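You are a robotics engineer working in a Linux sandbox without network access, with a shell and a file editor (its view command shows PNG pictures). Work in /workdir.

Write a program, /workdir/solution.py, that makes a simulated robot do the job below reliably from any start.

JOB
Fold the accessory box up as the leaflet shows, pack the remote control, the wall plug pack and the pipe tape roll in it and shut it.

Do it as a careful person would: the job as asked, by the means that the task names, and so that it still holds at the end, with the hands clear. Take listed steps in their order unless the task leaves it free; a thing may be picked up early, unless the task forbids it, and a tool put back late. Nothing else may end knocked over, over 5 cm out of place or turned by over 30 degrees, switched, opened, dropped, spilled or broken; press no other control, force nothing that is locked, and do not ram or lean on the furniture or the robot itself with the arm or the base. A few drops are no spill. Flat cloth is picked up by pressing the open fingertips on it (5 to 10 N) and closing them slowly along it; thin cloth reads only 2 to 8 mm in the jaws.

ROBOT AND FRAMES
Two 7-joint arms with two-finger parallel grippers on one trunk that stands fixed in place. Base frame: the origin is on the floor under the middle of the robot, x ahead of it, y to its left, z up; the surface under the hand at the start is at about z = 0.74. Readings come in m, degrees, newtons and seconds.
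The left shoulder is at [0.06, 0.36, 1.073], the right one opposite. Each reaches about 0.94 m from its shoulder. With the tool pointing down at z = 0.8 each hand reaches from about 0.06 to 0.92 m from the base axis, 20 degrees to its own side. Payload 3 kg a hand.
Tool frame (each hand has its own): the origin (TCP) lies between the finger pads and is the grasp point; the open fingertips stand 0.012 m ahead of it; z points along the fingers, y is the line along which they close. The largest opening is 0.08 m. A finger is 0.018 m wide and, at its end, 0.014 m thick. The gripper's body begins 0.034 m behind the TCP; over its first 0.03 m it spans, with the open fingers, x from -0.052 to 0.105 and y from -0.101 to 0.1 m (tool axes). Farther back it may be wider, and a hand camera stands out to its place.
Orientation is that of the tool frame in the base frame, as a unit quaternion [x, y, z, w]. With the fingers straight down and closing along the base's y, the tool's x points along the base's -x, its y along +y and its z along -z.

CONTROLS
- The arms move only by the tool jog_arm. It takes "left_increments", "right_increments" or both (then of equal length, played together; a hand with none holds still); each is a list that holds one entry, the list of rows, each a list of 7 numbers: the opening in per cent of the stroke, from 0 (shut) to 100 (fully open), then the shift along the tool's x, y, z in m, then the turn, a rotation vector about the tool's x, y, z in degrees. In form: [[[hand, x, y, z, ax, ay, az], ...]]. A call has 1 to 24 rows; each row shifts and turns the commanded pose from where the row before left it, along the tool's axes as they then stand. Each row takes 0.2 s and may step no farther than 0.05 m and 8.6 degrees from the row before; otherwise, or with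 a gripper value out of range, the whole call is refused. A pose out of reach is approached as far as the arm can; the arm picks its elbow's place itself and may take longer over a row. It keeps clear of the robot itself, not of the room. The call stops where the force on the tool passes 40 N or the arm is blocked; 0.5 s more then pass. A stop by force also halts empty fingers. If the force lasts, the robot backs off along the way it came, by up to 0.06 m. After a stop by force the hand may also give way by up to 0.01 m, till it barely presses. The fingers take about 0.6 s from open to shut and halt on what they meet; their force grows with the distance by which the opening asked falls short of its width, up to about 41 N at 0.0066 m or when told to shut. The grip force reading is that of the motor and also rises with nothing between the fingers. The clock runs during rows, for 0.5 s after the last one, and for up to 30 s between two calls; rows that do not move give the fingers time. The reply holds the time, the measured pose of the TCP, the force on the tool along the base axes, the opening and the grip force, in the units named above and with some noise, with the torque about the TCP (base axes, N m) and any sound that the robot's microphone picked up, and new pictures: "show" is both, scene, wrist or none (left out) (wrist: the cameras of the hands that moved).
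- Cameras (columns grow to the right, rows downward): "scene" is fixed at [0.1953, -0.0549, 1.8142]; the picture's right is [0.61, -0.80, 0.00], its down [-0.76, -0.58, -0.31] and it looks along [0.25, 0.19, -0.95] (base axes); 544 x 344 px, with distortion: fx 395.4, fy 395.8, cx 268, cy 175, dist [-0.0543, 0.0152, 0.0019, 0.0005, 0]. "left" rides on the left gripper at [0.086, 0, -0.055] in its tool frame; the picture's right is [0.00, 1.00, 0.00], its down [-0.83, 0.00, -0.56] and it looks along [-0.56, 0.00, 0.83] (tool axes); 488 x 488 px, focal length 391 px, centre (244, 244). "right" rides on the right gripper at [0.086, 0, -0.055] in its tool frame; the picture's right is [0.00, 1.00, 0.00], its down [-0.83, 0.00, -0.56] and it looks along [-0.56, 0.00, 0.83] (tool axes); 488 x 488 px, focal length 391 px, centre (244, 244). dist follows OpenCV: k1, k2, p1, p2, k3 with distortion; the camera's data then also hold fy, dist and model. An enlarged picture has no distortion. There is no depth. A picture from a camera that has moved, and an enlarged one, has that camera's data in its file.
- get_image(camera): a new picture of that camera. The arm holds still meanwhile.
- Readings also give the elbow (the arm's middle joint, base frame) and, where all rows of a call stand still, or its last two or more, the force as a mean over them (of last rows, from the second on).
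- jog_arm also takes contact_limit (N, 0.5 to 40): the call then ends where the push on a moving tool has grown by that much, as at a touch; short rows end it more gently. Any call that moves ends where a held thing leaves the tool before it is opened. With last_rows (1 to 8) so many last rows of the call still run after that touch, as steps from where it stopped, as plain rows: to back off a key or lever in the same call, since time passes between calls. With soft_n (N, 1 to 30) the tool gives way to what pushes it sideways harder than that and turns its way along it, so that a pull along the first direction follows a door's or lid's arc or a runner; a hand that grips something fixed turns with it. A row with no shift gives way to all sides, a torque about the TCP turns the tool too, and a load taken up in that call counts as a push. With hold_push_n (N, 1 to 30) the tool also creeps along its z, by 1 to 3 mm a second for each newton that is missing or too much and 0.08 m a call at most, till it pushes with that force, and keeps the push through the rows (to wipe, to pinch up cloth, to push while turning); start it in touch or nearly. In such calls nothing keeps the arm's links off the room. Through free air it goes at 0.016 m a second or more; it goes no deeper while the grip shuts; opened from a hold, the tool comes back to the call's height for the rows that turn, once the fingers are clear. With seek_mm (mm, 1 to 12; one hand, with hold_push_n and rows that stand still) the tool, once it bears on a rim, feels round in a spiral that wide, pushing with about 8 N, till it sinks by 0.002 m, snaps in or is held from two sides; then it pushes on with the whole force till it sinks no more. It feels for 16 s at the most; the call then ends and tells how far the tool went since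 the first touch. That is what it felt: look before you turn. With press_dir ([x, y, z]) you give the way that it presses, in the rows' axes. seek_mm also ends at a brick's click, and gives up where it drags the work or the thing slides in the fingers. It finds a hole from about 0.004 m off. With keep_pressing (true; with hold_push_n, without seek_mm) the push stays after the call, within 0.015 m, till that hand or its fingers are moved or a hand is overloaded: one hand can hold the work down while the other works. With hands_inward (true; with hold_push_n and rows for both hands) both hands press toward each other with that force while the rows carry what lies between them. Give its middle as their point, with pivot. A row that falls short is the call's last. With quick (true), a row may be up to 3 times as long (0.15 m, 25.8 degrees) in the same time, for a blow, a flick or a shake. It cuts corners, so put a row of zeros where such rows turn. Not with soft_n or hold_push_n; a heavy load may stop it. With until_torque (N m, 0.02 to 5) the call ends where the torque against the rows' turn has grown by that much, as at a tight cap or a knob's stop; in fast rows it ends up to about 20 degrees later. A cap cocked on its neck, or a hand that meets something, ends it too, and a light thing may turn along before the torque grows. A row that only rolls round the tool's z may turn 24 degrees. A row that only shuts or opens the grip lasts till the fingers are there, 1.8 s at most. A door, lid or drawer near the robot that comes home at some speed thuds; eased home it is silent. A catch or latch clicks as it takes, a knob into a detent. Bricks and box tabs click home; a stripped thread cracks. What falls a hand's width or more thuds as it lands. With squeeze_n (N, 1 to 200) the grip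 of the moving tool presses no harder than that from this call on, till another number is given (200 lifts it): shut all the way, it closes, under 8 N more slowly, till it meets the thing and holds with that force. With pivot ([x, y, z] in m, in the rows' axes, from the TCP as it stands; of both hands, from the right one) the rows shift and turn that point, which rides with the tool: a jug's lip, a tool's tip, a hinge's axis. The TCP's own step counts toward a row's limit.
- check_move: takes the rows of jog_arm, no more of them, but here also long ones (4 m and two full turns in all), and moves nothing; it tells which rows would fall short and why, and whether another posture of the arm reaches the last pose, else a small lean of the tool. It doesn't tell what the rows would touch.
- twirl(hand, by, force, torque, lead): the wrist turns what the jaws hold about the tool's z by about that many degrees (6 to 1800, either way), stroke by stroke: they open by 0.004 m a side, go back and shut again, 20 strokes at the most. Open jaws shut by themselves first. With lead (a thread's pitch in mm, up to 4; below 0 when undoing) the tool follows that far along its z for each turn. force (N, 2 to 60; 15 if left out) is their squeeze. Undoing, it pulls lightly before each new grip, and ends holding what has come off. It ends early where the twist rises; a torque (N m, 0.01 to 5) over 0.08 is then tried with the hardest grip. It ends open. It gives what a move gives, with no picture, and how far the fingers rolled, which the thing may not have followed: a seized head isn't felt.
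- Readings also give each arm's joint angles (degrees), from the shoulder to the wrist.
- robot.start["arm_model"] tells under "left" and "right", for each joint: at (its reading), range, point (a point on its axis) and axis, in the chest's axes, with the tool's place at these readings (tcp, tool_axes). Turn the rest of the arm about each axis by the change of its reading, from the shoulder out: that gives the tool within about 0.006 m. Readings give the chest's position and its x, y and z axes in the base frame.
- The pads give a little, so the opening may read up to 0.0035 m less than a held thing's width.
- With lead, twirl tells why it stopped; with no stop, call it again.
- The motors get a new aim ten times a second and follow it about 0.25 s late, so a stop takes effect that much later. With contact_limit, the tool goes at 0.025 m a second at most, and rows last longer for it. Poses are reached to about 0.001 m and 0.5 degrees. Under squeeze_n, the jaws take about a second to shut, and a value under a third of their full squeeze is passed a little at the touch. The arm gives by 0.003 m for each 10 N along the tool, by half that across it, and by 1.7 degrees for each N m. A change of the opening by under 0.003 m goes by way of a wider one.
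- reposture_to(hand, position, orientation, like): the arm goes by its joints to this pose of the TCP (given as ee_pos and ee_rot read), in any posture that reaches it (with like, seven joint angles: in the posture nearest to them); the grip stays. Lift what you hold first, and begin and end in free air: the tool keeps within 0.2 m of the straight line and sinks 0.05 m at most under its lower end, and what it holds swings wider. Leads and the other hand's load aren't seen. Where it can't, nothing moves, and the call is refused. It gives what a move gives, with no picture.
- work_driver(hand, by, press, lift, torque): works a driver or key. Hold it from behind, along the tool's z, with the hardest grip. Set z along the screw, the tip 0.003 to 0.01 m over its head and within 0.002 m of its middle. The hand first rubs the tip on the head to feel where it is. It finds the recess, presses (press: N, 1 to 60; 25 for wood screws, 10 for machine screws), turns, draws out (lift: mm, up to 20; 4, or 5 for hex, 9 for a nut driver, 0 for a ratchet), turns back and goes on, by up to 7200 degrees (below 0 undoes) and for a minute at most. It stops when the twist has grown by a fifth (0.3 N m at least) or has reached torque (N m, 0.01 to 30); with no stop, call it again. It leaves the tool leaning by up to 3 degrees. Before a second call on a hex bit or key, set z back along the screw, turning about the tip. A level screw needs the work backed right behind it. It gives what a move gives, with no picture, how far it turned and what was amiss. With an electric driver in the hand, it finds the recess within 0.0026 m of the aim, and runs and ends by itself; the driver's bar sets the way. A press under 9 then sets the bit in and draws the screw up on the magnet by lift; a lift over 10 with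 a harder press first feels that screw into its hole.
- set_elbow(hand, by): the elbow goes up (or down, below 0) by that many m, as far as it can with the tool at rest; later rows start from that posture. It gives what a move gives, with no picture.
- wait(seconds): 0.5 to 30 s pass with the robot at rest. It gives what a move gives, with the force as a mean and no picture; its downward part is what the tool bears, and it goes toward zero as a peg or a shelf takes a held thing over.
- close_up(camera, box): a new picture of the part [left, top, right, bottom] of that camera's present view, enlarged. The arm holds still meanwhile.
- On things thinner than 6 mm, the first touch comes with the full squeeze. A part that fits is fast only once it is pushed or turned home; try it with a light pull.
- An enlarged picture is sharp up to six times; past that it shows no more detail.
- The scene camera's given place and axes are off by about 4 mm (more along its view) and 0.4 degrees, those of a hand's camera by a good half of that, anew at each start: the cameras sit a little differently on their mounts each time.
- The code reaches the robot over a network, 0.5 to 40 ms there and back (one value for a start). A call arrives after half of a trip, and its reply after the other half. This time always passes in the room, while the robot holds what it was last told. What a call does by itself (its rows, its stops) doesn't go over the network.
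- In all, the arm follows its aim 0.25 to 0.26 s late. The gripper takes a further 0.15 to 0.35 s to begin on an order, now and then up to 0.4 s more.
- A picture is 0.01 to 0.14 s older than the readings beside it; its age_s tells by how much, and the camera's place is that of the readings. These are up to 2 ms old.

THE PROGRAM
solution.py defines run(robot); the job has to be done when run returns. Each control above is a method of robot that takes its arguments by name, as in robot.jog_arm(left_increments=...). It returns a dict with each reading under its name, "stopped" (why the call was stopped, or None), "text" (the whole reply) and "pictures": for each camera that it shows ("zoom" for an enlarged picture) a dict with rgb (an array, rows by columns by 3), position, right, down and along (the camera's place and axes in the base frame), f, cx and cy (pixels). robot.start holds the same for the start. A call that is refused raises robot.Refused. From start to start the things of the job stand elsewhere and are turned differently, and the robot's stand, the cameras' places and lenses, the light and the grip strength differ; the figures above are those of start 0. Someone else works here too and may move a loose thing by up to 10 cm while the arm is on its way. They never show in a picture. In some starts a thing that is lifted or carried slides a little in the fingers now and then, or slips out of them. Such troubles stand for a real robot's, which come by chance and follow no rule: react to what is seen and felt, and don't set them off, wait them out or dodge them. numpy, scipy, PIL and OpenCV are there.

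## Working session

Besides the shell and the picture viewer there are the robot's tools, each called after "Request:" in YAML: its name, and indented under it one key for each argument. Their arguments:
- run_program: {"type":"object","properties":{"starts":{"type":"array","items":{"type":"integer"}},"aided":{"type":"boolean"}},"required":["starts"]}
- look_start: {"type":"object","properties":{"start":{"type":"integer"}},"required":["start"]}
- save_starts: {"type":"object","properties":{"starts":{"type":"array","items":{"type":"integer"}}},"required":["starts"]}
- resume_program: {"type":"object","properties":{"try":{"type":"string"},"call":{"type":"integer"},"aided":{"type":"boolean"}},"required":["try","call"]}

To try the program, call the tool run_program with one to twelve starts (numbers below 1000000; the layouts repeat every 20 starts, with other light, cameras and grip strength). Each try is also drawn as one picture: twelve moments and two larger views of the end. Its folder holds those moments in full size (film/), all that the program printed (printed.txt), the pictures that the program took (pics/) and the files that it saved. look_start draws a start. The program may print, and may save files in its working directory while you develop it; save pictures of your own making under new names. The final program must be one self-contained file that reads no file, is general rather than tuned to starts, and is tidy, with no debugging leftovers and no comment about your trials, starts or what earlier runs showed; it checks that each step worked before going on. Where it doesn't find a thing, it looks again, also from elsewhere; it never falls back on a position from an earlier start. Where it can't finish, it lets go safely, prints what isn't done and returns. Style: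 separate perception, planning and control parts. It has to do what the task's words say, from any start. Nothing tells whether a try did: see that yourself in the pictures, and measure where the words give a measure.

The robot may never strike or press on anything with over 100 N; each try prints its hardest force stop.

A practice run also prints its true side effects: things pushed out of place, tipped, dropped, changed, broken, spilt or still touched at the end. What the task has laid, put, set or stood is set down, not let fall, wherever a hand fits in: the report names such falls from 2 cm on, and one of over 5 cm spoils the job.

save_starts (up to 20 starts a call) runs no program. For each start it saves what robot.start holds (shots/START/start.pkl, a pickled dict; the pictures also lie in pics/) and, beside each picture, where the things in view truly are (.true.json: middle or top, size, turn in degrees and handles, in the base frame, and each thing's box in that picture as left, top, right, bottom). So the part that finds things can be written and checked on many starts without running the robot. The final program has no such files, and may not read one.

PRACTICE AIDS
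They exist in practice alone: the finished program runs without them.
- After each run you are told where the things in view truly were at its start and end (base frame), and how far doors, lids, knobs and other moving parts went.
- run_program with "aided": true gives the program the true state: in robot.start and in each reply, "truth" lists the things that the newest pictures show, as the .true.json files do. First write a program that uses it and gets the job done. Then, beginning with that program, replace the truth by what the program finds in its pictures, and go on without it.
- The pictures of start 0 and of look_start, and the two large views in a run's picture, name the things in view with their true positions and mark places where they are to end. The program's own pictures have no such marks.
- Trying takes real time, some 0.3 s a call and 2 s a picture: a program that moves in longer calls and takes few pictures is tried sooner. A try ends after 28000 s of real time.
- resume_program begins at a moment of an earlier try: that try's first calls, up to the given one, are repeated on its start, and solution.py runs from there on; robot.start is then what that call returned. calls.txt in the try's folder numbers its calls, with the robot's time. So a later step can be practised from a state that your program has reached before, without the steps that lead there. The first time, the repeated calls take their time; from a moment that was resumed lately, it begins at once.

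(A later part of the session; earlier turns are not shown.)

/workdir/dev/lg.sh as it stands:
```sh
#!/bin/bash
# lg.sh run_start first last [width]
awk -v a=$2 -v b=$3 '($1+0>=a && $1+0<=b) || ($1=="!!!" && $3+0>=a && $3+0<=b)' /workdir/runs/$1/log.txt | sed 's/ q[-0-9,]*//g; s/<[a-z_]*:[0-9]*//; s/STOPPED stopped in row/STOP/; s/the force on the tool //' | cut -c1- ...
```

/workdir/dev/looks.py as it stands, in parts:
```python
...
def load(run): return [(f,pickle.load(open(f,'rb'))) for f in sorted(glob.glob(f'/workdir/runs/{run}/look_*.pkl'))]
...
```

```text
truly, parts that move: accessory box right inner wall turns from 90 (shut) to 0 (open) degrees: 0 at the start, 0 to 108.9 on the way, 98.2 at the end; accessory box right wall top turns from 90 (shut) to 0 (open) degrees: 0 at the start, -0.1 to 96.8 on the way, 81.1 at the end; accessory box left back ear turns from 90 (shut) to 0 (open) degrees: 0 at the start, 0 to 158.2 on the way, 89.5 at the end; accessory box back wall turns from 90 (shut) to 0 (open) degrees: -0 at the start, -0 to 139.7 on the way, 88 at the end; accessory box right front ear turns from 90 (shut) to 0 (open) degrees: -0 at the start, -0 to 163.1 on the way, 89.9 at the end; accessory box left outer wall turns from 90 (shut) to 0 (open) degrees: 0 at the start, 0 to 90.5 on the way, 89.6 at the end; accessory box right outer wall turns from 90 (shut) to 0 (open) degrees: 0 at the start, -2.7 to 90.5 on the way, 89.6 at the end; accessory box left lid wing turns from 90 (shut) to 0 (open) degrees: 0 at the start, -0.9 to 172 on the way, 97.3 at the end
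!!! MODE None
The box is folded, packed and shut.

start 109: the program ran to its end; ended at 771 s after 368 calls; force stops 0; side effects: none; picture: runs/052_start109/film.png
truly, at the start (base frame, m): accessory box middle [0.358, -0.009, 0.741], turned -73.0 degrees; remote control middle [0.554, 0.298, 0.749], turned 169.0 degrees; accessory box inside top [0.362, -0.008, 0.743], turned -73.0 degrees; wall plug pack middle [0.406, -0.313, 0.751], turned 60.0 degrees; pipe tape roll middle [0.422, -0.431, 0.752], turned 103.0 degrees; accessory box left lid wing middle [0.502, 0.154, 0.741], turned to 0.0 degrees (shut 90.0, open 0.0); accessory box lid middle [0.535, 0.044, 0.741], turned to -0.0 degrees (shut 90.0, open 0.0); accessory box left back ear middle [0.409, 0.139, 0.741], turned to 0.0 degrees (shut 90.0, open 0.0); accessory box back wall middle [0.447, 0.017, 0.741], turned to -0.0 degrees (shut 90.0, open 0.0); accessory box tuck flap middle [0.619, 0.069, 0.741], turned to -0.0 degrees (shut 90.0, open 0.0); accessory box right lid wing middle [0.568, -0.067, 0.741], turned to 0.0 degrees (shut 90.0, open 0.0); accessory box left outer wall middle [0.319, 0.12, 0.741], turned to 0.0 degrees (shut 90.0, open 0.0); accessory box right inner wall middle [0.416, -0.205, 0.741], turned to 0.0 degrees (shut 90.0, open 0.0); accessory box left wall top middle [0.309, 0.154, 0.741], turned to 0.0 degrees (shut 90.0, open 0.0); accessory box right back ear middle [0.482, -0.105, 0.741], turned to 0.0 degrees (shut 90.0, open 0.0); accessory box left inner wall middle [0.299, 0.186, 0.741], turned to 0.0 degrees (shut 90.0, open 0.0)
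truly, at the end (base frame, m): accessory box middle [0.452, 0.005, 0.741], turned -86.0 degrees; accessory box left wall top middle [0.446, 0.105, 0.805], turned to 79.4 degrees (shut 90.0, open 0.0); accessory box right wall top middle [0.459, -0.095, 0.805], turned to 82.6 degrees (shut 90.0, open 0.0); accessory box left outer wall middle [0.446, 0.108, 0.773], turned to 89.6 degrees (shut 90.0, open 0.0); accessory box left lid wing middle [0.45, 0.094, 0.779], turned to 97.3 degrees (shut 90.0, open 0.0); accessory box left inner wall middle [0.446, 0.101, 0.775], turned to 99.8 degrees (shut 90.0, open 0.0); accessory box right outer wall middle [0.459, -0.098, 0.773], turned to 89.6 degrees (shut 90.0, open 0.0); accessory box right lid wing middle [0.462, -0.084, 0.779], turned to 96.5 degrees (shut 90.0, open 0.0); accessory box right inner wall middle [0.459, -0.091, 0.774], turned to 96.7 degrees (shut 90.0, open 0.0); accessory box right front ear middle [0.421, -0.097, 0.775], turned to 89.8 degrees (shut 90.0, open 0.0); accessory box left front ear middle [0.409, 0.102, 0.775], turned to 89.6 degrees (shut 90.0, open 0.0); accessory box lid middle [0.456, 0.005, 0.802], turned to 94.0 degrees (shut 90.0, open 0.0); accessory box back wall middle [0.515, 0.009, 0.773], turned to 88.2 degrees (shut 90.0, open 0.0); accessory box tuck flap middle [0.395, 0.001, 0.772], turned to 85.1 degrees (shut 90.0, open 0.0); accessory box front wall middle [0.388, 0.001, 0.773], turned to 83.7 degrees (shut 90.0, open 0.0)
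truly, parts that move: accessory box left lid wing turns from 90 (shut) to 0 (open) degrees: 0 at the start, -0.9 to 172 on the way, 97.3 at the end; accessory box lid turns from 90 (shut) to 0 (open) degrees: -0 at the start, -89.5 to 94 on the way, 94 at the end; accessory box left back ear turns from 90 (shut) to 0 (open) degrees: 0 at the start, 0 to 159.1 on the way, 89.5 at the end; accessory box back wall turns from 90 (shut) to 0 (open) degrees: -0 at the start, -0.1 to 140.2 on the way, 88.2 at the end; accessory box tuck flap turns from 90 (shut) to 0 (open) degrees: -0 at the start, -1.4 to 111.9 on the way, 85.1 at the end; accessory box right lid wing turns from 90 (shut) to 0 (open) degrees: 0 at the start, 0 to 172 on the way, 96.5 at the end; accessory box left outer wall turns from 90 (shut) to 0 (open) degrees: 0 at the start, -0.2 to 90.5 on the way, 89.6 at the end; accessory box right inner wall turns from 90 (shut) to 0 (open) degrees: 0 at the start, 0 to 107.9 on the way, 96.7 at the end
!!! MODE None
The box is folded, packed and shut.

start 110: the program ran to its end; ended at 692 s after 325 calls; force stops 0; side effects: none; picture: runs/052_start110/film.png
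truly, at the start (base frame, m): accessory box middle [0.432, -0.058, 0.741], turned -80.0 degrees; remote control middle [0.55, 0.322, 0.749], turned -83.0 degrees; accessory box inside top [0.436, -0.058, 0.743], turned -80.0 degrees; wall plug pack middle [0.634, -0.331, 0.751], turned -69.0 degrees; pipe tape roll middle [0.486, -0.386, 0.752], turned 104.0 degrees; accessory box left back ear middle [0.5, 0.083, 0.741], turned to 0.0 degrees (shut 90.0, open 0.0); accessory box left wall top middle [0.402, 0.109, 0.741], turned to 0.0 degrees (shut 90.0, open 0.0); accessory box left lid wing middle [0.594, 0.088, 0.741], turned to 0.0 degrees (shut 90.0, open 0.0); accessory box left inner wall middle [0.396, 0.143, 0.741], turned to 0.0 degrees (shut 90.0, open 0.0); accessory box left outer wall middle [0.408, 0.075, 0.741], turned to 0.0 degrees (shut 90.0, open 0.0); accessory box right inner wall middle [0.468, -0.259, 0.741], turned to 0.0 degrees (shut 90.0, open 0.0); accessory box right wall top middle [0.462, -0.226, 0.741], turned to 0.0 degrees (shut 90.0, open 0.0); accessory box back wall middle [0.524, -0.042, 0.741], turned to -0.0 degrees (shut 90.0, open 0.0); accessory box right outer wall middle [0.455, -0.191, 0.741], turned to 0.0 degrees (shut 90.0, open 0.0); accessory box lid middle [0.613, -0.026, 0.741], turned to -0.0 degrees (shut 90.0, open 0.0); accessory box left front ear middle [0.319, 0.051, 0.741], turned to -0.0 degrees (shut 90.0, open 0.0)
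truly, at the end (base frame, m): accessory box left wall top middle [0.453, 0.105, 0.805], turned to 79.0 degrees (shut 90.0, open 0.0); accessory box right wall top middle [0.472, -0.094, 0.805], turned to 80.3 degrees (shut 90.0, open 0.0); accessory box left outer wall middle [0.453, 0.108, 0.773], turned to 89.6 degrees (shut 90.0, open 0.0); accessory box left lid wing middle [0.458, 0.094, 0.779], turned to 97.3 degrees (shut 90.0, open 0.0); accessory box left inner wall middle [0.454, 0.101, 0.775], turned to 100.3 degrees (shut 90.0, open 0.0); accessory box right outer wall middle [0.472, -0.098, 0.773], turned to 89.6 degrees (shut 90.0, open 0.0); accessory box right front ear middle [0.434, -0.098, 0.775], turned to 89.9 degrees (shut 90.0, open 0.0); accessory box right lid wing middle [0.474, -0.083, 0.779], turned to 96.4 degrees (shut 90.0, open 0.0); accessory box right inner wall middle [0.471, -0.091, 0.775], turned to 99.0 degrees (shut 90.0, open 0.0); accessory box left front ear middle [0.416, 0.101, 0.775], turned to 89.8 degrees (shut 90.0, open 0.0); accessory box lid middle [0.466, 0.006, 0.802], turned to 94.1 degrees (shut 90.0, open 0.0); accessory box back wall middle [0.525, 0.011, 0.773], turned to 88.1 degrees (shut 90.0, open 0.0); accessory box tuck flap middle [0.405, 0.0, 0.772], turned to 85.0 degrees (shut 90.0, open 0.0); accessory box front wall middle [0.398, -0.001, 0.773], turned to 83.6 degrees (shut 90.0, open 0.0)
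truly, parts that move: accessory box left back ear turns from 90 (shut) to 0 (open) degrees: 0 at the start, 0 to 157.6 on the way, 89.5 at the end; accessory box left wall top turns from 90 (shut) to 0 (open) degrees: 0 at the start, 0 to 80.3 on the way, 79 at the end; accessory box left lid wing turns from 90 (shut) to 0 (open) degrees: 0 at the start, -0.3 to 172 on the way, 97.3 at the end; accessory box left inner wall turns from 90 (shut) to 0 (open) degrees: 0 at the start, 0 to 110.8 on the way, 100.3 at the end; accessory box left outer wall turns from 90 (shut) to 0 (open) degrees: 0 at the start, -0.1 to 90.5 on the way, 89.6 at the end; accessory box right inner wall turns from 90 (shut) to 0 (open) degrees: 0 at the start, 0 to 108.1 on the way, 99 at the end; accessory box right wall top turns from 90 (shut) to 0 (open) degrees: 0 at the start, 0 to 80.3 on the way, 80.3 at the end; accessory box back wall turns from 90 (shut) to 0 (open) degrees: -0 at the start, -0 to 140 on the way, 88.1 at the end
!!! MODE None
The box is folded, packed and shut.

start 111: the program ran to its end; ended at 944 s after 463 calls; force stops 0; side effects: none; picture: runs/052_start111/film.png
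truly, at the start (base frame, m): accessory box middle [0.539, 0.0, 0.741], turned -109.0 degrees; remote control middle [0.595, 0.271, 0.749], turned 70.0 degrees; accessory box inside top [0.543, -0.002, 0.743], turned -109.0 degrees; wall plug pack middle [0.431, -0.297, 0.751], turned -86.0 degrees; pipe tape roll middle [0.754, -0.243, 0.752], turned 87.0 degrees; accessory box left inner wall middle [0.606, 0.193, 0.741], turned to 0.0 degrees (shut 90.0, open 0.0); accessory box left wall top middle [0.594, 0.16, 0.741], turned to 0.0 degrees (shut 90.0, open 0.0); accessory box left outer wall middle [0.583, 0.127, 0.741], turned to 0.0 degrees (shut 90.0, open 0.0); accessory box left front ear middle [0.494, 0.15, 0.741], turned to -0.0 degrees (shut 90.0, open 0.0); accessory box right lid wing middle [0.677, -0.17, 0.741], turned to 0.0 degrees (shut 90.0, open 0.0); accessory box right back ear middle [0.584, -0.151, 0.741], turned to 0.0 degrees (shut 90.0, open 0.0); accessory box left back ear middle [0.667, 0.09, 0.741], turned to 0.0 degrees (shut 90.0, open 0.0); accessory box right inner wall middle [0.473, -0.193, 0.741], turned to 0.0 degrees (shut 90.0, open 0.0); accessory box right outer wall middle [0.495, -0.128, 0.741], turned to 0.0 degrees (shut 90.0, open 0.0); accessory box lid middle [0.714, -0.06, 0.741], turned to -0.0 degrees (shut 90.0, open 0.0); accessory box back wall middle [0.627, -0.031, 0.741], turned to -0.0 degrees (shut 90.0, open 0.0)
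truly, at the end (base frame, m): accessory box left wall top middle [0.467, 0.106, 0.805], turned to 80.3 degrees (shut 90.0, open 0.0); accessory box right wall top middle [0.473, -0.094, 0.805], turned to 80.5 degrees (shut 90.0, open 0.0); accessory box left outer wall middle [0.467, 0.11, 0.773], turned to 89.6 degrees (shut 90.0, open 0.0); accessory box left lid wing middle [0.47, 0.095, 0.779], turned to 97.3 degrees (shut 90.0, open 0.0); accessory box left inner wall middle [0.467, 0.103, 0.775], turned to 99.0 degrees (shut 90.0, open 0.0); accessory box right outer wall middle [0.473, -0.097, 0.773], turned to 89.6 degrees (shut 90.0, open 0.0); accessory box left front ear middle [0.429, 0.105, 0.775], turned to 89.8 degrees (shut 90.0, open 0.0); accessory box right lid wing middle [0.476, -0.083, 0.779], turned to 96.9 degrees (shut 90.0, open 0.0); accessory box right inner wall middle [0.473, -0.09, 0.775], turned to 98.8 degrees (shut 90.0, open 0.0); accessory box right front ear middle [0.436, -0.095, 0.775], turned to 89.8 degrees (shut 90.0, open 0.0); accessory box lid middle [0.473, 0.006, 0.802], turned to 93.9 degrees (shut 90.0, open 0.0); accessory box back wall middle [0.532, 0.008, 0.773], turned to 88.3 degrees (shut 90.0, open 0.0); accessory box tuck flap middle [0.413, 0.004, 0.772], turned to 85.2 degrees (shut 90.0, open 0.0); accessory box front wall middle [0.405, 0.004, 0.773], turned to 83.6 degrees (shut 90.0, open 0.0)
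truly, parts that move: accessory box left inner wall turns from 90 (shut) to 0 (open) degrees: 0 at the start, 0 to 105.5 on the way, 99 at the end; accessory box left wall top turns from 90 (shut) to 0 (open) degrees: 0 at the start, 0 to 94.5 on the way, 80.3 at the end; accessory box left outer wall turns from 90 (shut) to 0 (open) degrees: 0 at the start, -2.9 to 90.5 on the way, 89.6 at the end; accessory box left front ear turns from 90 (shut) to 0 (open) degrees: -0 at the start, -0 to 164.4 on the way, 89.8 at the end; accessory box right lid wing turns from 90 (shut) to 0 (open) degrees: 0 at the start, 0 to 172 on the way, 96.9 at the end; accessory box right back ear turns from 90 (shut) to 0 (open) degrees: 0 at the start, 0 to 158.4 on the way, 89.5 at the end; accessory box left back ear turns from 90 (shut) to 0 (open) degrees: 0 at the start, -3.6 to 160.8 on the way, 89.5 at the end; accessory box right inner wall turns from 90 (shut) to 0 (open) degrees: 0 at the start, -0.1 to 109.2 on the way, 98.8 at the end
!!! MODE force
!!! FAIL 122 [] INJECTED elbow
!!! FAIL 334 ['put_in_box', 'go'] stopped in row 13 (right hand): the held thing left the tool; the commanded pose is now the measured
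The box is folded, packed and shut.

start 113: the program ran to its end; ended at 754 s after 362 calls; force stops 0; side effects: none; picture: runs/052_start113/film.png
truly, at the start (base frame, m): accessory box middle [0.491, -0.05, 0.741], turned -106.0 degrees; remote control middle [0.487, 0.396, 0.749], turned 20.0 degrees; accessory box inside top [0.495, -0.051, 0.743], turned -106.0 degrees; wall plug pack middle [0.726, -0.296, 0.751], turned 158.0 degrees; pipe tape roll middle [0.549, -0.344, 0.752], turned 45.0 degrees; accessory box left inner wall middle [0.546, 0.147, 0.741], turned to 0.0 degrees (shut 90.0, open 0.0); accessory box left wall top middle [0.536, 0.114, 0.741], turned to 0.0 degrees (shut 90.0, open 0.0); accessory box right lid wing middle [0.638, -0.211, 0.741], turned to 0.0 degrees (shut 90.0, open 0.0); accessory box left back ear middle [0.613, 0.048, 0.741], turned to 0.0 degrees (shut 90.0, open 0.0); accessory box right back ear middle [0.545, -0.197, 0.741], turned to 0.0 degrees (shut 90.0, open 0.0); accessory box left outer wall middle [0.527, 0.08, 0.741], turned to 0.0 degrees (shut 90.0, open 0.0); accessory box right inner wall middle [0.436, -0.246, 0.741], turned to 0.0 degrees (shut 90.0, open 0.0); accessory box right wall top middle [0.445, -0.213, 0.741], turned to 0.0 degrees (shut 90.0, open 0.0); accessory box left lid wing middle [0.7, 0.012, 0.741], turned to 0.0 degrees (shut 90.0, open 0.0); accessory box right outer wall middle [0.454, -0.18, 0.741], turned to 0.0 degrees (shut 90.0, open 0.0); accessory box left front ear middle [0.437, 0.098, 0.741], turned to -0.0 degrees (shut 90.0, open 0.0)
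truly, at the end (base frame, m): accessory box left wall top middle [0.455, 0.106, 0.805], turned to 81.3 degrees (shut 90.0, open 0.0); accessory box right wall top middle [0.472, -0.093, 0.805], turned to 80.9 degrees (shut 90.0, open 0.0); accessory box left lid wing middle [0.459, 0.096, 0.779], turned to 95.4 degrees (shut 90.0, open 0.0); accessory box left outer wall middle [0.455, 0.11, 0.773], turned to 89.6 degrees (shut 90.0, open 0.0); accessory box left inner wall middle [0.455, 0.102, 0.775], turned to 98.0 degrees (shut 90.0, open 0.0); accessory box right outer wall middle [0.472, -0.097, 0.773], turned to 89.6 degrees (shut 90.0, open 0.0); accessory box right lid wing middle [0.474, -0.082, 0.779], turned to 97.4 degrees (shut 90.0, open 0.0); accessory box right front ear middle [0.434, -0.096, 0.775], turned to 89.8 degrees (shut 90.0, open 0.0); accessory box right inner wall middle [0.471, -0.09, 0.775], turned to 98.4 degrees (shut 90.0, open 0.0); accessory box left front ear middle [0.417, 0.103, 0.775], turned to 89.8 degrees (shut 90.0, open 0.0); accessory box lid middle [0.467, 0.007, 0.802], turned to 94.1 degrees (shut 90.0, open 0.0); accessory box back wall middle [0.526, 0.012, 0.773], turned to 88.1 degrees (shut 90.0, open 0.0); accessory box tuck flap middle [0.406, 0.002, 0.772], turned to 85.0 degrees (shut 90.0, open 0.0); accessory box front wall middle [0.399, 0.001, 0.773], turned to 83.7 degrees (shut 90.0, open 0.0)
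truly, parts that move: accessory box left inner wall turns from 90 (shut) to 0 (open) degrees: 0 at the start, 0 to 109.9 on the way, 98 at the end; accessory box left wall top turns from 90 (shut) to 0 (open) degrees: 0 at the start, 0 to 97.5 on the way, 81.3 at the end; accessory box right lid wing turns from 90 (shut) to 0 (open) degrees: 0 at the start, -0.8 to 172 on the way, 97.4 at the end; accessory box left back ear turns from 90 (shut) to 0 (open) degrees: 0 at the start, -3.7 to 160.4 on the way, 89.5 at the end; accessory box right back ear turns from 90 (shut) to 0 (open) degrees: 0 at the start, 0 to 158.4 on the way, 89.6 at the end; accessory box left outer wall turns from 90 (shut) to 0 (open) degrees: 0 at the start, -2.6 to 90.4 on the way, 89.6 at the end; accessory box right inner wall turns from 90 (shut) to 0 (open) degrees: 0 at the start, 0 to 105.3 on the way, 98.4 at the end; accessory box right wall top turns from 90 (shut) to 0 (open) degrees: 0 at the start, 0 to 94.8 on the way, 80.9 at the end
!!! MODE None
!!! FAIL 241 ['put_in_box', 'go'] stopped in row 4 (left hand): the held thing left the tool; the commanded pose is now the measured o
The box is folded, packed and shut.
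```

```bash
cd /workdir; dev/lg.sh 052_start63 12 34 190; echo ...; dev/lg.sh 052_start63 52 64 190; echo ...;  dev/lg.sh 052_start63 78 100 190
```

```text
 12  47.5 hover_over_blank:2 
 12 SEEN fit 0.88 
 13  49.5 feel_table:2  | l [-84.8,30.2,10.3] F[1,1,0] o0.2
 14  51.7 feel_table:3  | l [-85.3,30.0,3.2] F[0,-1,0] o0.2 STOP 8 (left hand): changed by as much as was asked; the c
 15  52.6 hover_over_blank:1  | l [-101.1,26.3,70.1] F[1,0,0] o0.2 | r [48.4,30.4,59.5] F[0,-1,-1] o0.0
 16  53.6 hover_over_blank:1 
 17  54.6 hover_over_blank:2 
 17 SEEN fit 0.88 
 18  57.4 pry_front_wall:4  | l [-137.8,29.4,4.2] F[0,-1,0] o0.2 | r [50.8,28.5,11.4] F[-1,0,0] o0.0
 19  58.4 pry_front_wall:4  | l [-138.0,29.7,4.0] F[0,0,0] o0.2
 20  59.4 pry_front_wall:5  | l [-136.2,30.5,2.6] F[0,0,0] o0.2
 21  61.3 pry_front_wall:6  | l [-130.6,29.6,1.0] F[-1,0,-1] o0.2
 22  62.8 pin:2  | r [48.9,30.1,8.4] F[-1,0,3] o0.0
 23  64.7 pin:3  | r [48.8,30.1,8.2] F[3,0,14] o0.0
 24  66.3 pin:3  | r [48.8,30.1,8.0] F[0,-4,26] o0.0
 25  67.8 pin:3  | r [48.7,30.1,8.1] F[6,0,22] o0.0
 26  69.1 pin:3  | r [48.7,30.1,8.0] F[5,-1,24] o0.0
 27  71.2 pry_front_wall:12  | r [48.7,30.1,8.0] F[5,0,24] o0.0
 28  73.2 pry_front_wall:12  | l [-130.4,29.3,1.1] F[-14,-1,3] o0.2 | r [48.7,30.1,8.0] F[6,0,24] o0.0
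 29  74.7 pry_front_wall:12  | l [-130.3,29.4,1.1] F[-14,-1,3] o0.2 | r [48.7,30.1,8.0] F[6,0,24] o0.0
 30  75.8 pry_front_wall:12  | l [-128.6,29.4,0.8] F[0,0,0] o0.2 | r [49.7,29.6,8.4] F[0,1,2] o0.0 STOP 3 (right hand): passed its limit at 40 N (the reading
!!! FAIL 30 ['raise_front_wall', 'pry_front_wall'] stopped in row 3 (right hand): passed its limit at 40 N (the readings are from
 31  76.5 withdraw:12 
 32  80.9 withdraw:15  | l [-88.7,30.0,132.5] F[0,-1,-1] o0.2
 33  81.8 withdraw:12  | r [50.0,29.5,9.6] F[1,0,1] o0.0
 34  85.3 withdraw:15  | r [44.6,-60.7,127.9] F[-1,0,0] o0.0
...
 52 149.7 pry_front_wall:5  | l [-135.4,29.9,2.2] F[0,1,0] o0.0
 53 151.4 pry_front_wall:6  | l [-130.5,30.4,0.7] F[-1,-1,0] o0.0
 54 152.9 pin:2  | r [48.3,29.8,8.6] F[0,0,2] o0.1
 55 155.1 pin:3  | r [48.2,29.9,8.3] F[0,-2,18] o0.1
 56 156.6 pin:3  | r [48.3,29.9,8.2] F[1,-2,22] o0.1
 57 158.1 pin:3  | r [48.1,29.9,8.3] F[7,1,22] o0.1
 58 159.5 pin:3  | r [48.1,29.9,8.2] F[5,0,24] o0.1
 59 161.6 pry_front_wall:12  | l [-130.7,29.7,0.8] F[-7,0,1] o0.0 | r [48.1,29.8,8.2] F[5,1,24] o0.1
 60 163.5 pry_front_wall:12  | l [-130.5,29.7,0.9] F[-14,0,3] o0.0 | r [48.1,29.8,8.2] F[6,1,24] o0.1
 61 165.0 pry_front_wall:12  | l [-129.8,29.7,0.9] F[-18,1,7] o0.0 | r [48.5,29.8,8.2] F[6,1,23] o0.1
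 62 165.9 pry_front_wall:19  | l [-132.0,29.8,0.9] F[0,-1,0] o0.0 | r [46.2,29.8,8.8] F[1,0,1] o5.9 STOP 2 (right hand): passed its limit at 40 N (the reading
!!! FAIL 62 ['raise_front_wall', 'pry_front_wall'] stopped in row 2 (right hand): passed its limit at 40 N (the readings are from
 63 166.8 withdraw:12  | l [-131.6,29.4,1.9] F[0,1,0] o0.0 | r [45.9,29.9,8.6] F[0,0,3] o0.4
 64 169.9 withdraw:15  | l [-92.5,28.3,128.6] F[1,0,0] o0.0
...
 78 202.4 survey:6 
 78 ITEM remote control like 0.92 [0.48 0.39 0.74]
 78 ITEM wall plug pack like 0.85 [ 0.726 -0.281  0.74 ]
 78 ITEM pipe tape roll like 0.94 [ 0.502 -0.321  0.74 ]
 79 232.6 raise_front_wall:6  | r [39.6,-150.3,200.2] F[1,0,0] o79.1
 80 236.1 raise_front_wall:7  | l [-90.0,30.2,99.5] F[0,1,0] o79.9 | r [40.0,-149.9,200.4] F[0,0,0] o79.1
 81 237.8 hover_over_blank:1  | l [-99.1,31.0,70.7] F[0,-1,0] o0.0 | r [50.3,30.1,60.3] F[0,0,1] o0.0
 82 238.8 hover_over_blank:2  | l [-99.3,30.8,70.4] F[0,0,0] o0.0
 82 SEEN fit 0.85 
 83 240.9 pry_front_wall:4  | l [-137.9,31.0,5.9] F[-1,-1,0] o0.0 | r [48.0,31.9,11.3] F[0,1,0] o0.0
 84 242.1 pry_front_wall:5  | l [-135.8,29.2,1.3] F[0,0,0] o0.0
 85 243.8 pry_front_wall:6  | l [-131.4,30.2,1.5] F[0,1,0] o0.0
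 86 245.3 pin:2  | r [48.1,30.4,8.3] F[-1,-1,5] o0.0
 87 247.3 pin:3  | r [48.1,30.4,8.1] F[1,-1,15] o0.0
 88 248.8 pin:3  | r [48.1,30.4,8.0] F[0,-2,24] o0.0
 89 250.3 pin:3  | r [48.0,30.4,8.0] F[6,0,24] o0.0
 90 252.4 pry_front_wall:12  | l [-131.1,29.9,0.7] F[-7,0,1] o0.0 | r [48.0,30.4,8.0] F[6,0,24] o0.0
 91 254.4 pry_front_wall:12  | l [-130.8,29.2,0.4] F[-15,3,5] o0.0 | r [48.3,30.4,8.0] F[8,1,22] o0.0
 92 255.7 pry_front_wall:12  | l [-130.8,29.2,0.4] F[-16,1,4] o0.0 | r [48.4,30.3,8.0] F[9,3,22] o0.0
 93 257.0 pry_front_wall:12  | l [-130.6,29.2,0.5] F[-19,1,5] o0.0 | r [48.4,30.3,8.0] F[9,3,22] o0.0
 94 258.9 pry_front_wall:19  | l [-131.7,29.8,6.7] F[-18,0,0] o0.0 | r [47.1,30.0,8.0] F[10,3,21] o0.0
 95 260.9 pry_front_wall:19  | l [-130.7,29.8,13.6] F[-15,0,-1] o0.0 | r [47.3,29.9,8.0] F[11,3,22] o0.0
 96 262.8 pry_front_wall:19  | l [-129.4,29.7,19.3] F[-17,0,0] o0.0 | r [47.4,29.9,8.1] F[11,3,22] o0.0
 97 264.9 pry_front_wall:19  | l [-125.4,29.7,27.9] F[-19,0,4] o0.0 | r [47.8,30.1,8.0] F[11,2,22] o0.0
 98 267.1 pry_front_wall:19  | l [-119.5,29.6,38.2] F[-16,2,6] o0.0 | r [47.8,30.1,8.0] F[10,2,21] o0.0
 99 269.2 pry_front_wall:19  | l [-112.7,29.7,46.1] F[-16,1,11] o0.0 | r [47.9,30.0,8.0] F[11,2,21] o0.0
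100 271.3 pry_front_wall:19  | l [-104.6,29.4,53.0] F[-12,3,10] o0.0 | r [47.9,30.0,8.0] F[11,1,22] o0.0
```

View /workdir/runs/052_start116/film.png

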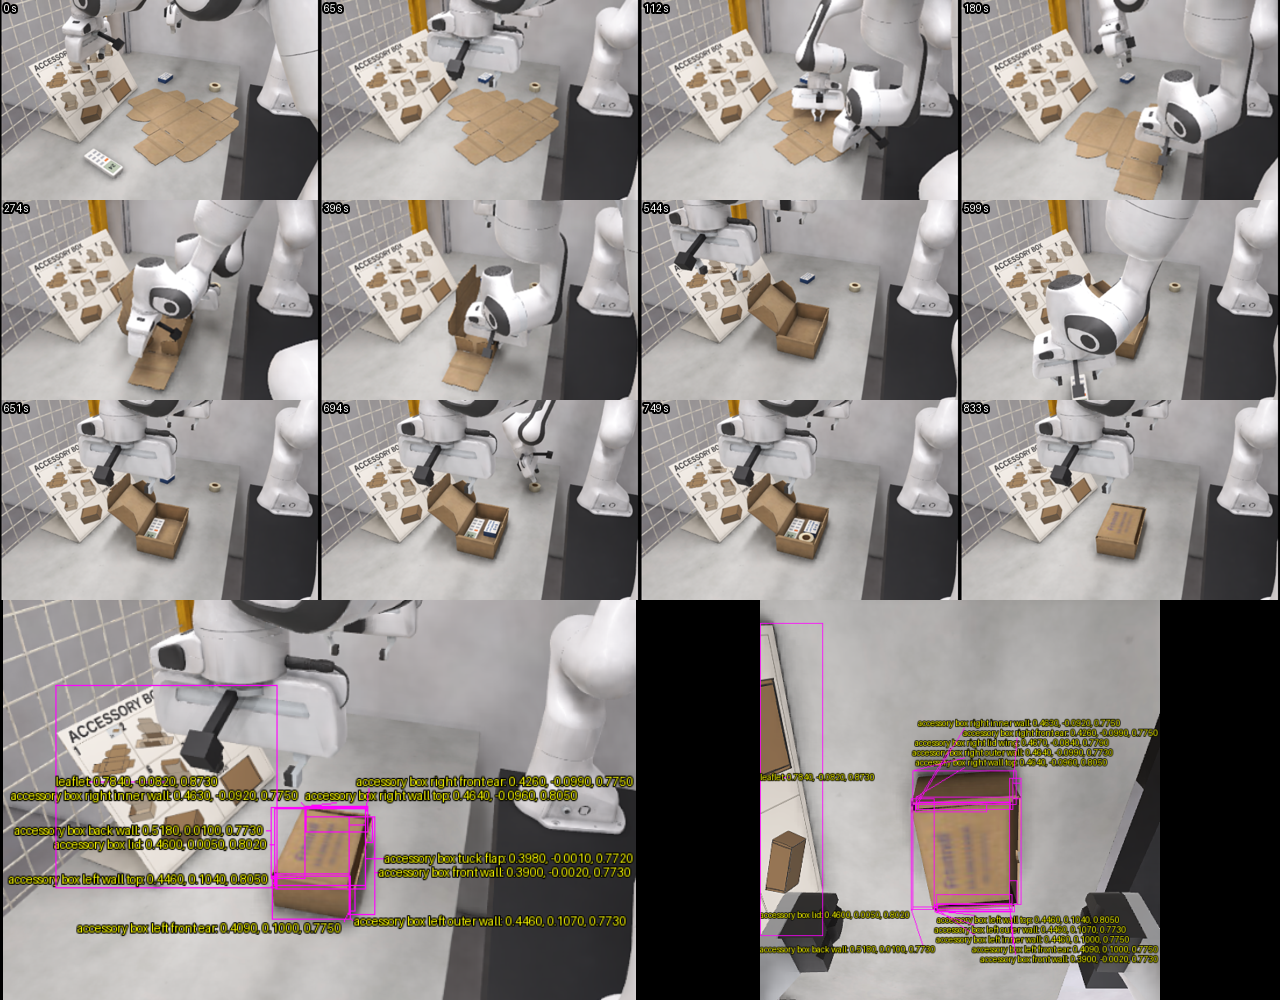

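```bash
cd /workdir; dev/lg.sh 052_start116 258 286 150 | grep -v "^ *[0-9]* [0-9.]* [a-z_:0-9]* *$"; echo; dev/lg.sh 052_start111 331 346 150 | grep -E "ITEM|STOP|FAIL|put_in"; echo; dev/lg.sh 052_start113 238 262 150 | grep -E "ITEM|STOP|FAIL|put_in"; echo; grep -h "held thing left" runs/04[4-8]*/log.txt runs/052*/log.txt | grep -v '!!!' | sed 's/ q[-0-9,]*//g' | cut -c1-150
```

```text
258 552.6 pick_up:8  | r [15.1,-229.2,320.1] F[0,0,0] o79.5
258 ITEM remote control like 0.90 [0.578 0.399 0.739]
259 556.2 close_on:3  | l [132.9,401.2,37.2] F[0,0,1] o79.9
260 557.9 close_on:4  | l [132.6,400.7,7.1] F[-1,0,0] o79.9
261 560.6 close_on:6  | l [132.6,400.7,6.9] F[0,0,0] o43.3
262 561.6 close_on:10  | l [131.3,399.7,20.8] F[0,0,-1] o43.3
263 562.3 close_on:10  | l [129.9,399.6,35.8] F[0,-1,-2] o43.3
264 565.0 put_in_box:3  | l [-30.5,190.6,94.5] F[0,-1,0] o0.1 | r [15.4,-230.7,319.4] F[1,-2,-1] o79.5 STOP 11 (left hand): the held thing left the to
!!! FAIL 264 ['put_in_box', 'go'] stopped in row 11 (left hand): the held thing left the tool; the commanded pose is now the measured 
265 565.9 withdraw:12  | l [-30.0,190.9,94.4] F[0,0,0] o0.1 | r [14.7,-229.0,319.9] F[0,0,0] o79.5
266 571.2 withdraw:15  | l [130.7,403.0,93.3] F[0,0,0] o0.1
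268 574.0 withdraw:15  | l [130.1,401.9,129.0] F[0,1,0] o0.1
269 575.0 withdraw:12  | r [15.6,-229.3,320.6] F[0,0,0] o79.5
270 575.9 withdraw:15  | r [15.2,-228.1,320.3] F[1,0,0] o79.5
271 577.9 go_to_lookout:3  | l [136.8,230.0,329.9] F[-1,0,0] o0.1
272 579.4 go_to_lookout:5  | l [136.8,230.1,329.8] F[0,0,0] o79.9
273 580.8 go_to_lookout:3  | r [134.9,-230.0,330.3] F[0,0,1] o79.5
274 581.7 look_again:5  | r [135.0,-230.0,329.9] F[0,0,0] o79.5
274 SEEN fit 1.00 bw 87/? l -52/? t 56/? fw 91/?
274 ITEM remote control like 0.28 None
275 586.6 go_to_lookout:3  | r [15.1,-229.4,320.0] F[0,1,0] o79.5
276 588.6 pick_up:6  | l [132.1,401.0,128.6] F[0,0,-1] o79.9
277 589.6 pick_up:7  | l [132.9,402.6,70.1] F[1,-1,0] o79.9 | r [14.9,-229.6,320.0] F[0,0,0] o79.5
278 ITEM remote control like 0.81 [0.485 0.288 0.739]
280 594.8 pick_up:14  | l [129.6,398.9,131.0] F[0,0,0] o79.9
282 597.2 pick_up:6  | l [38.1,288.8,128.8] F[0,0,0] o79.9
283 598.1 pick_up:7  | l [40.1,287.0,70.1] F[-1,0,0] o79.9
284 599.0 pick_up:8  | l [40.2,286.6,70.2] F[0,1,0] o79.9
284 ITEM remote control like 0.92 [0.485 0.286 0.739]
285 602.4 close_on:3  | l [37.8,286.4,38.7] F[1,-1,0] o79.9
286 604.1 close_on:4  | l [39.1,286.5,7.7] F[0,0,0] o79.9

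334 694.8 put_in_box:3  | l [10.6,232.7,319.4] F[0,1,-1] o80.1 | r [-35.0,-55.7,91.3] F[0,2,0] o0.0 STOP 13 (right hand): the held thing left the tool
!!! FAIL 334 ['put_in_box', 'go'] stopped in row 13 (right hand): the held thing left the tool; the commanded pose is now the measured
343 ITEM wall plug pack like 0.34 None

241 522.3 put_in_box:3  | l [13.4,343.5,53.8] F[-2,0,1] o0.3 | r [8.3,-229.6,319.8] F[-1,0,0] o79.8 STOP 4 (left hand): the held thing left the tool; 
!!! FAIL 241 ['put_in_box', 'go'] stopped in row 4 (left hand): the held thing left the tool; the commanded pose is now the measured o
249 ITEM remote control like 0.29 None
253 ITEM remote control like 0.91 [0.494 0.399 0.74 ]
259 554.9 put_in_box:3  | l [-15.9,-0.2,91.1] F[0,0,-2] o43.2
260 555.9 put_in_box:4  | l [-15.8,0.1,91.4] F[0,0,-1] o43.2
261 558.5 put_in_box:6  | l [-1.1,-0.2,44.3] F[0,0,0] o43.2
262 560.0 put_in_box:7  | l [-1.0,-0.1,29.0] F[-1,0,-1] o43.2

165 379.6 roll_inner_wall:9<fold_side_wall:4 box[1,0,2]y0 bw=84 lfe=90 liw=65 low=88 lwt=87 | l [0.9,94.6,28.8] F[0,-2,-1] o36.1 STOPPED stopped in ro
166 380.3 roll_inner_wall:9<fold_side_wall:4 box[1,1,2]y0 fw=88 liw=71 low=89 lwt=90 lw=1 | l [0.9,94.7,28.6] F[0,-1,1] o22.6 | r [-60.9,-70.8,28.9] F
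268 606.6 roll_inner_wall:5<inj_roll:5 box[1,0,2]y-1 lbe=90 lfe=92 liw=84 lwt=82 | l [1.0,95.1,29.1] F[0,4,2] o17.6 | r [-61.6,-68.4,27.7] F[1,-4,2] o
255 559.9 press_wall_top:4<press_tabs_home:5 riw=103 rwt=76 | r [0.2,-100.9,30.6] F[0,0,0] o22.2 STOPPED stopped in row 4 (right hand): the held thing
182 422.4 roll_inner_wall:5<lock_side_wall:9  | l [-0.1,94.0,27.4] F[0,1,1] o22.3 STOPPED stopped in row 9 (left hand): the held thing left the tool; 
151 345.1 roll_inner_wall:5<lock_side_wall:9  | l [0.5,93.7,28.7] F[0,-3,0] o36.5 | r [-61.0,-71.4,27.1] F[0,1,1] o2.8 STOPPED stopped in row 9 (left 
161 361.1 squeeze_side_wall:3<press_tabs_home:4  | l [-0.9,98.6,38.1] F[0,-2,1] o13.3 | r [-60.7,-61.5,23.6] F[0,3,1] o2.9 STOPPED stopped in row 4 (l
259 552.5 put_in_box:8<pack:2  | l [-4.0,243.5,79.2] F[-1,-1,0] o0.0 | r [10.3,-230.9,320.0] F[-1,-1,0] o79.9 STOPPED stopped in row 10 (left hand): t
255 540.3 put_in_box:8<pack:2  | l [9.7,232.6,320.7] F[0,0,1] o80.0 | r [0.5,-218.5,84.5] F[0,1,1] o0.1 STOPPED stopped in row 9 (right hand): the hel
 16  50.1 lay_aside:7<raise_front_wall:5  | r [277.5,-328.5,40.3] F[0,0,1] o0.0 STOPPED stopped in row 7 (right hand): the held thing left the tool; t
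279 608.0 put_in_box:8<pack:2  | l [9.2,229.5,320.6] F[-2,0,1] o80.2 | r [74.9,-267.9,71.8] F[-1,1,1] o0.1 STOPPED stopped in row 8 (right hand): the 
311 667.1 put_in_box:8<pack:2  | l [10.7,231.5,319.8] F[0,1,0] o80.2 | r [-31.1,-114.2,91.4] F[-1,3,0] o0.4 STOPPED stopped in row 13 (right hand): th
151 353.8 roll_inner_wall:5<lock_side_wall:9  | l [-1.0,93.2,27.8] F[0,-2,1] o22.0 | r [-61.7,-71.7,26.9] F[-1,1,1] o2.9 STOPPED stopped in row 9 (lef
308 645.4 put_in_box:8<pack:2  | l [10.2,232.4,319.9] F[1,1,-2] o80.2 | r [-33.3,-58.6,90.9] F[0,2,0] o0.0 STOPPED stopped in row 17 (right hand): the
140 333.7 roll_inner_wall:5<lock_side_wall:9 box[2,-1,2]y0 bw=85 lbe=90 lfe=90 liw=71 low=89 lwt=92 | l [0.8,93.9,27.6] F[-1,-1,2] o20.5 STOPPED stopp
232 511.4 inj_put:12<pack:13 rc[553,287,749]y169 | l [10.0,225.4,84.3] F[-1,0,1] o0.1 | r [8.3,-230.5,319.7] F[-1,-1,1] o79.7 STOPPED stopped in row 1
487 1016.3 inj_put:12<pack:13 ptr[425,-217,752]y107 | r [-29.7,-163.6,91.5] F[0,0,0] o0.0 STOPPED stopped in row 7 (right hand): the held thing left t
231 518.1 roll_inner_wall:5<lock_side_wall:9  | r [0.7,-94.1,29.7] F[0,2,1] o22.5 STOPPED stopped in row 9 (right hand): the held thing left the tool;
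199 427.4 roll_inner_wall:5<lock_side_wall:9  | l [-60.2,69.1,20.3] F[0,0,0] o2.7 | r [0.3,-93.7,28.6] F[0,-1,1] o21.4 STOPPED stopped in row 9 (right
334 694.8 put_in_box:3<pack:13  | l [10.6,232.7,319.4] F[0,1,-1] o80.1 | r [-35.0,-55.7,91.3] F[0,2,0] o0.0 STOPPED stopped in row 13 (right hand): th
241 522.3 put_in_box:3<pack:13  | l [13.4,343.5,53.8] F[-2,0,1] o0.3 | r [8.3,-229.6,319.8] F[-1,0,0] o79.8 STOPPED stopped in row 4 (left hand): the 
264 565.0 put_in_box:3<pack:13  | l [-30.5,190.6,94.5] F[0,-1,0] o0.1 | r [15.4,-230.7,319.4] F[1,-2,-1] o79.5 STOPPED stopped in row 11 (left hand): 
230 545.4 roll_inner_wall:5<lock_side_wall:9  | r [0.6,-94.7,29.6] F[-1,0,1] o19.1 STOPPED stopped in row 9 (right hand): the held thing left the tool
```

```bash
cd /workdir; dev/lg.sh 052_start111 326 385 130 | grep -E "ITEM|STOP|FAIL|put_in|SEEN|close_on:6|lay_aside:9|shift_box|drag"; ls runs/052_start111/look_3*; python - <<'EOF'
import pickle, numpy as np
from PIL import Image
ims=[]
import glob
fs=[f for f in sorted(glob.glob('/workdir/runs/052_start111/look_*.pkl')) if 335<int(f[-7:-4])<460]
print(fs)
for f in fs[:1]+fs[-3:-1]:
    r=pickle.load(open(f,'rb'))['reply']
    ims.append(np.hstack([r['pictures']['left']['rgb'],r['pictures']['right']['rgb']]))
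Image.fromarray(np.vstack(ims)).resize((780,1170)).save('/workdir/pics/m.png')
EOF
```

```text
328 ITEM wall plug pack like 0.84 [ 0.491 -0.399  0.741]
331 690.0 close_on:6  | r [28.6,-398.3,11.8] F[0,0,0] o69.0
334 694.8 put_in_box:3  | l [10.6,232.7,319.4] F[0,1,-1] o80.1 | r [-35.0,-55.7,91.3] F[0,2,0] o0.0 STOP 13 (right hand): the held
!!! FAIL 334 ['put_in_box', 'go'] stopped in row 13 (right hand): the held thing left the tool; the commanded pose is now the meas
343 SEEN fit 0.97 bw 83/? l -41/? t 128/? fw 90/?
343 ITEM wall plug pack like 0.34 None
347 ITEM wall plug pack like 0.40 None
353 ITEM wall plug pack like 0.85 [ 0.43  -0.181  0.74 ]
358 SEEN fit 0.86 
361 752.6 drag:3  | r [-61.8,-48.5,29.8] F[0,0,2] o2.6
367 760.5 shift_box:6 
367 SEEN fit 0.92 
370 ITEM wall plug pack like 0.83 [ 0.429 -0.181  0.74 ]
373 771.2 close_on:6  | r [-31.7,-295.4,11.4] F[0,0,2] o44.4
378 779.2 lay_aside:9  | r [30.5,-514.9,11.5] F[1,0,1] o44.4 STOP 11 (right hand): changed by as much as was asked; the
383 SEEN fit 0.85 
runs/052_start111/look_304.pkl
runs/052_start111/look_311.pkl
runs/052_start111/look_314.pkl
runs/052_start111/look_325.pkl
runs/052_start111/look_328.pkl
runs/052_start111/look_343.pkl
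runs/052_start111/look_347.pkl
runs/052_start111/look_353.pkl
runs/052_start111/look_358.pkl
runs/052_start111/look_367.pkl
runs/052_start111/look_370.pkl
runs/052_start111/look_383.pkl
runs/052_start111/look_392.pkl
runs/052_start111/look_395.pkl
['/workdir/runs/052_start111/look_343.pkl', '/workdir/runs/052_start111/look_347.pkl', '/workdir/runs/052_start111/look_353.pkl', '/workdir/runs/052_start111/look_358.pkl', '/workdir/runs/052_start111/look_367.pkl', '/workdir/runs/052_start111/look_370.pkl', '/workdir/runs/052_start111/look_383.pkl', '/workdir/runs/052_start111/look_392.pkl', '/workdir/runs/052_start111/look_395.pkl', '/workdir/runs/052_start111/look_402.pkl', '/workdir/runs/052_start111/look_408.pkl', '/workdir/runs/052_start111/look_411.pkl', '/workdir/runs/052_start111/look_418.pkl', '/workdir/runs/052_start111/look_425.pkl', '/workdir/runs/052_start111/look_428.pkl', '/workdir/runs/052_start111/look_445.pkl']
```

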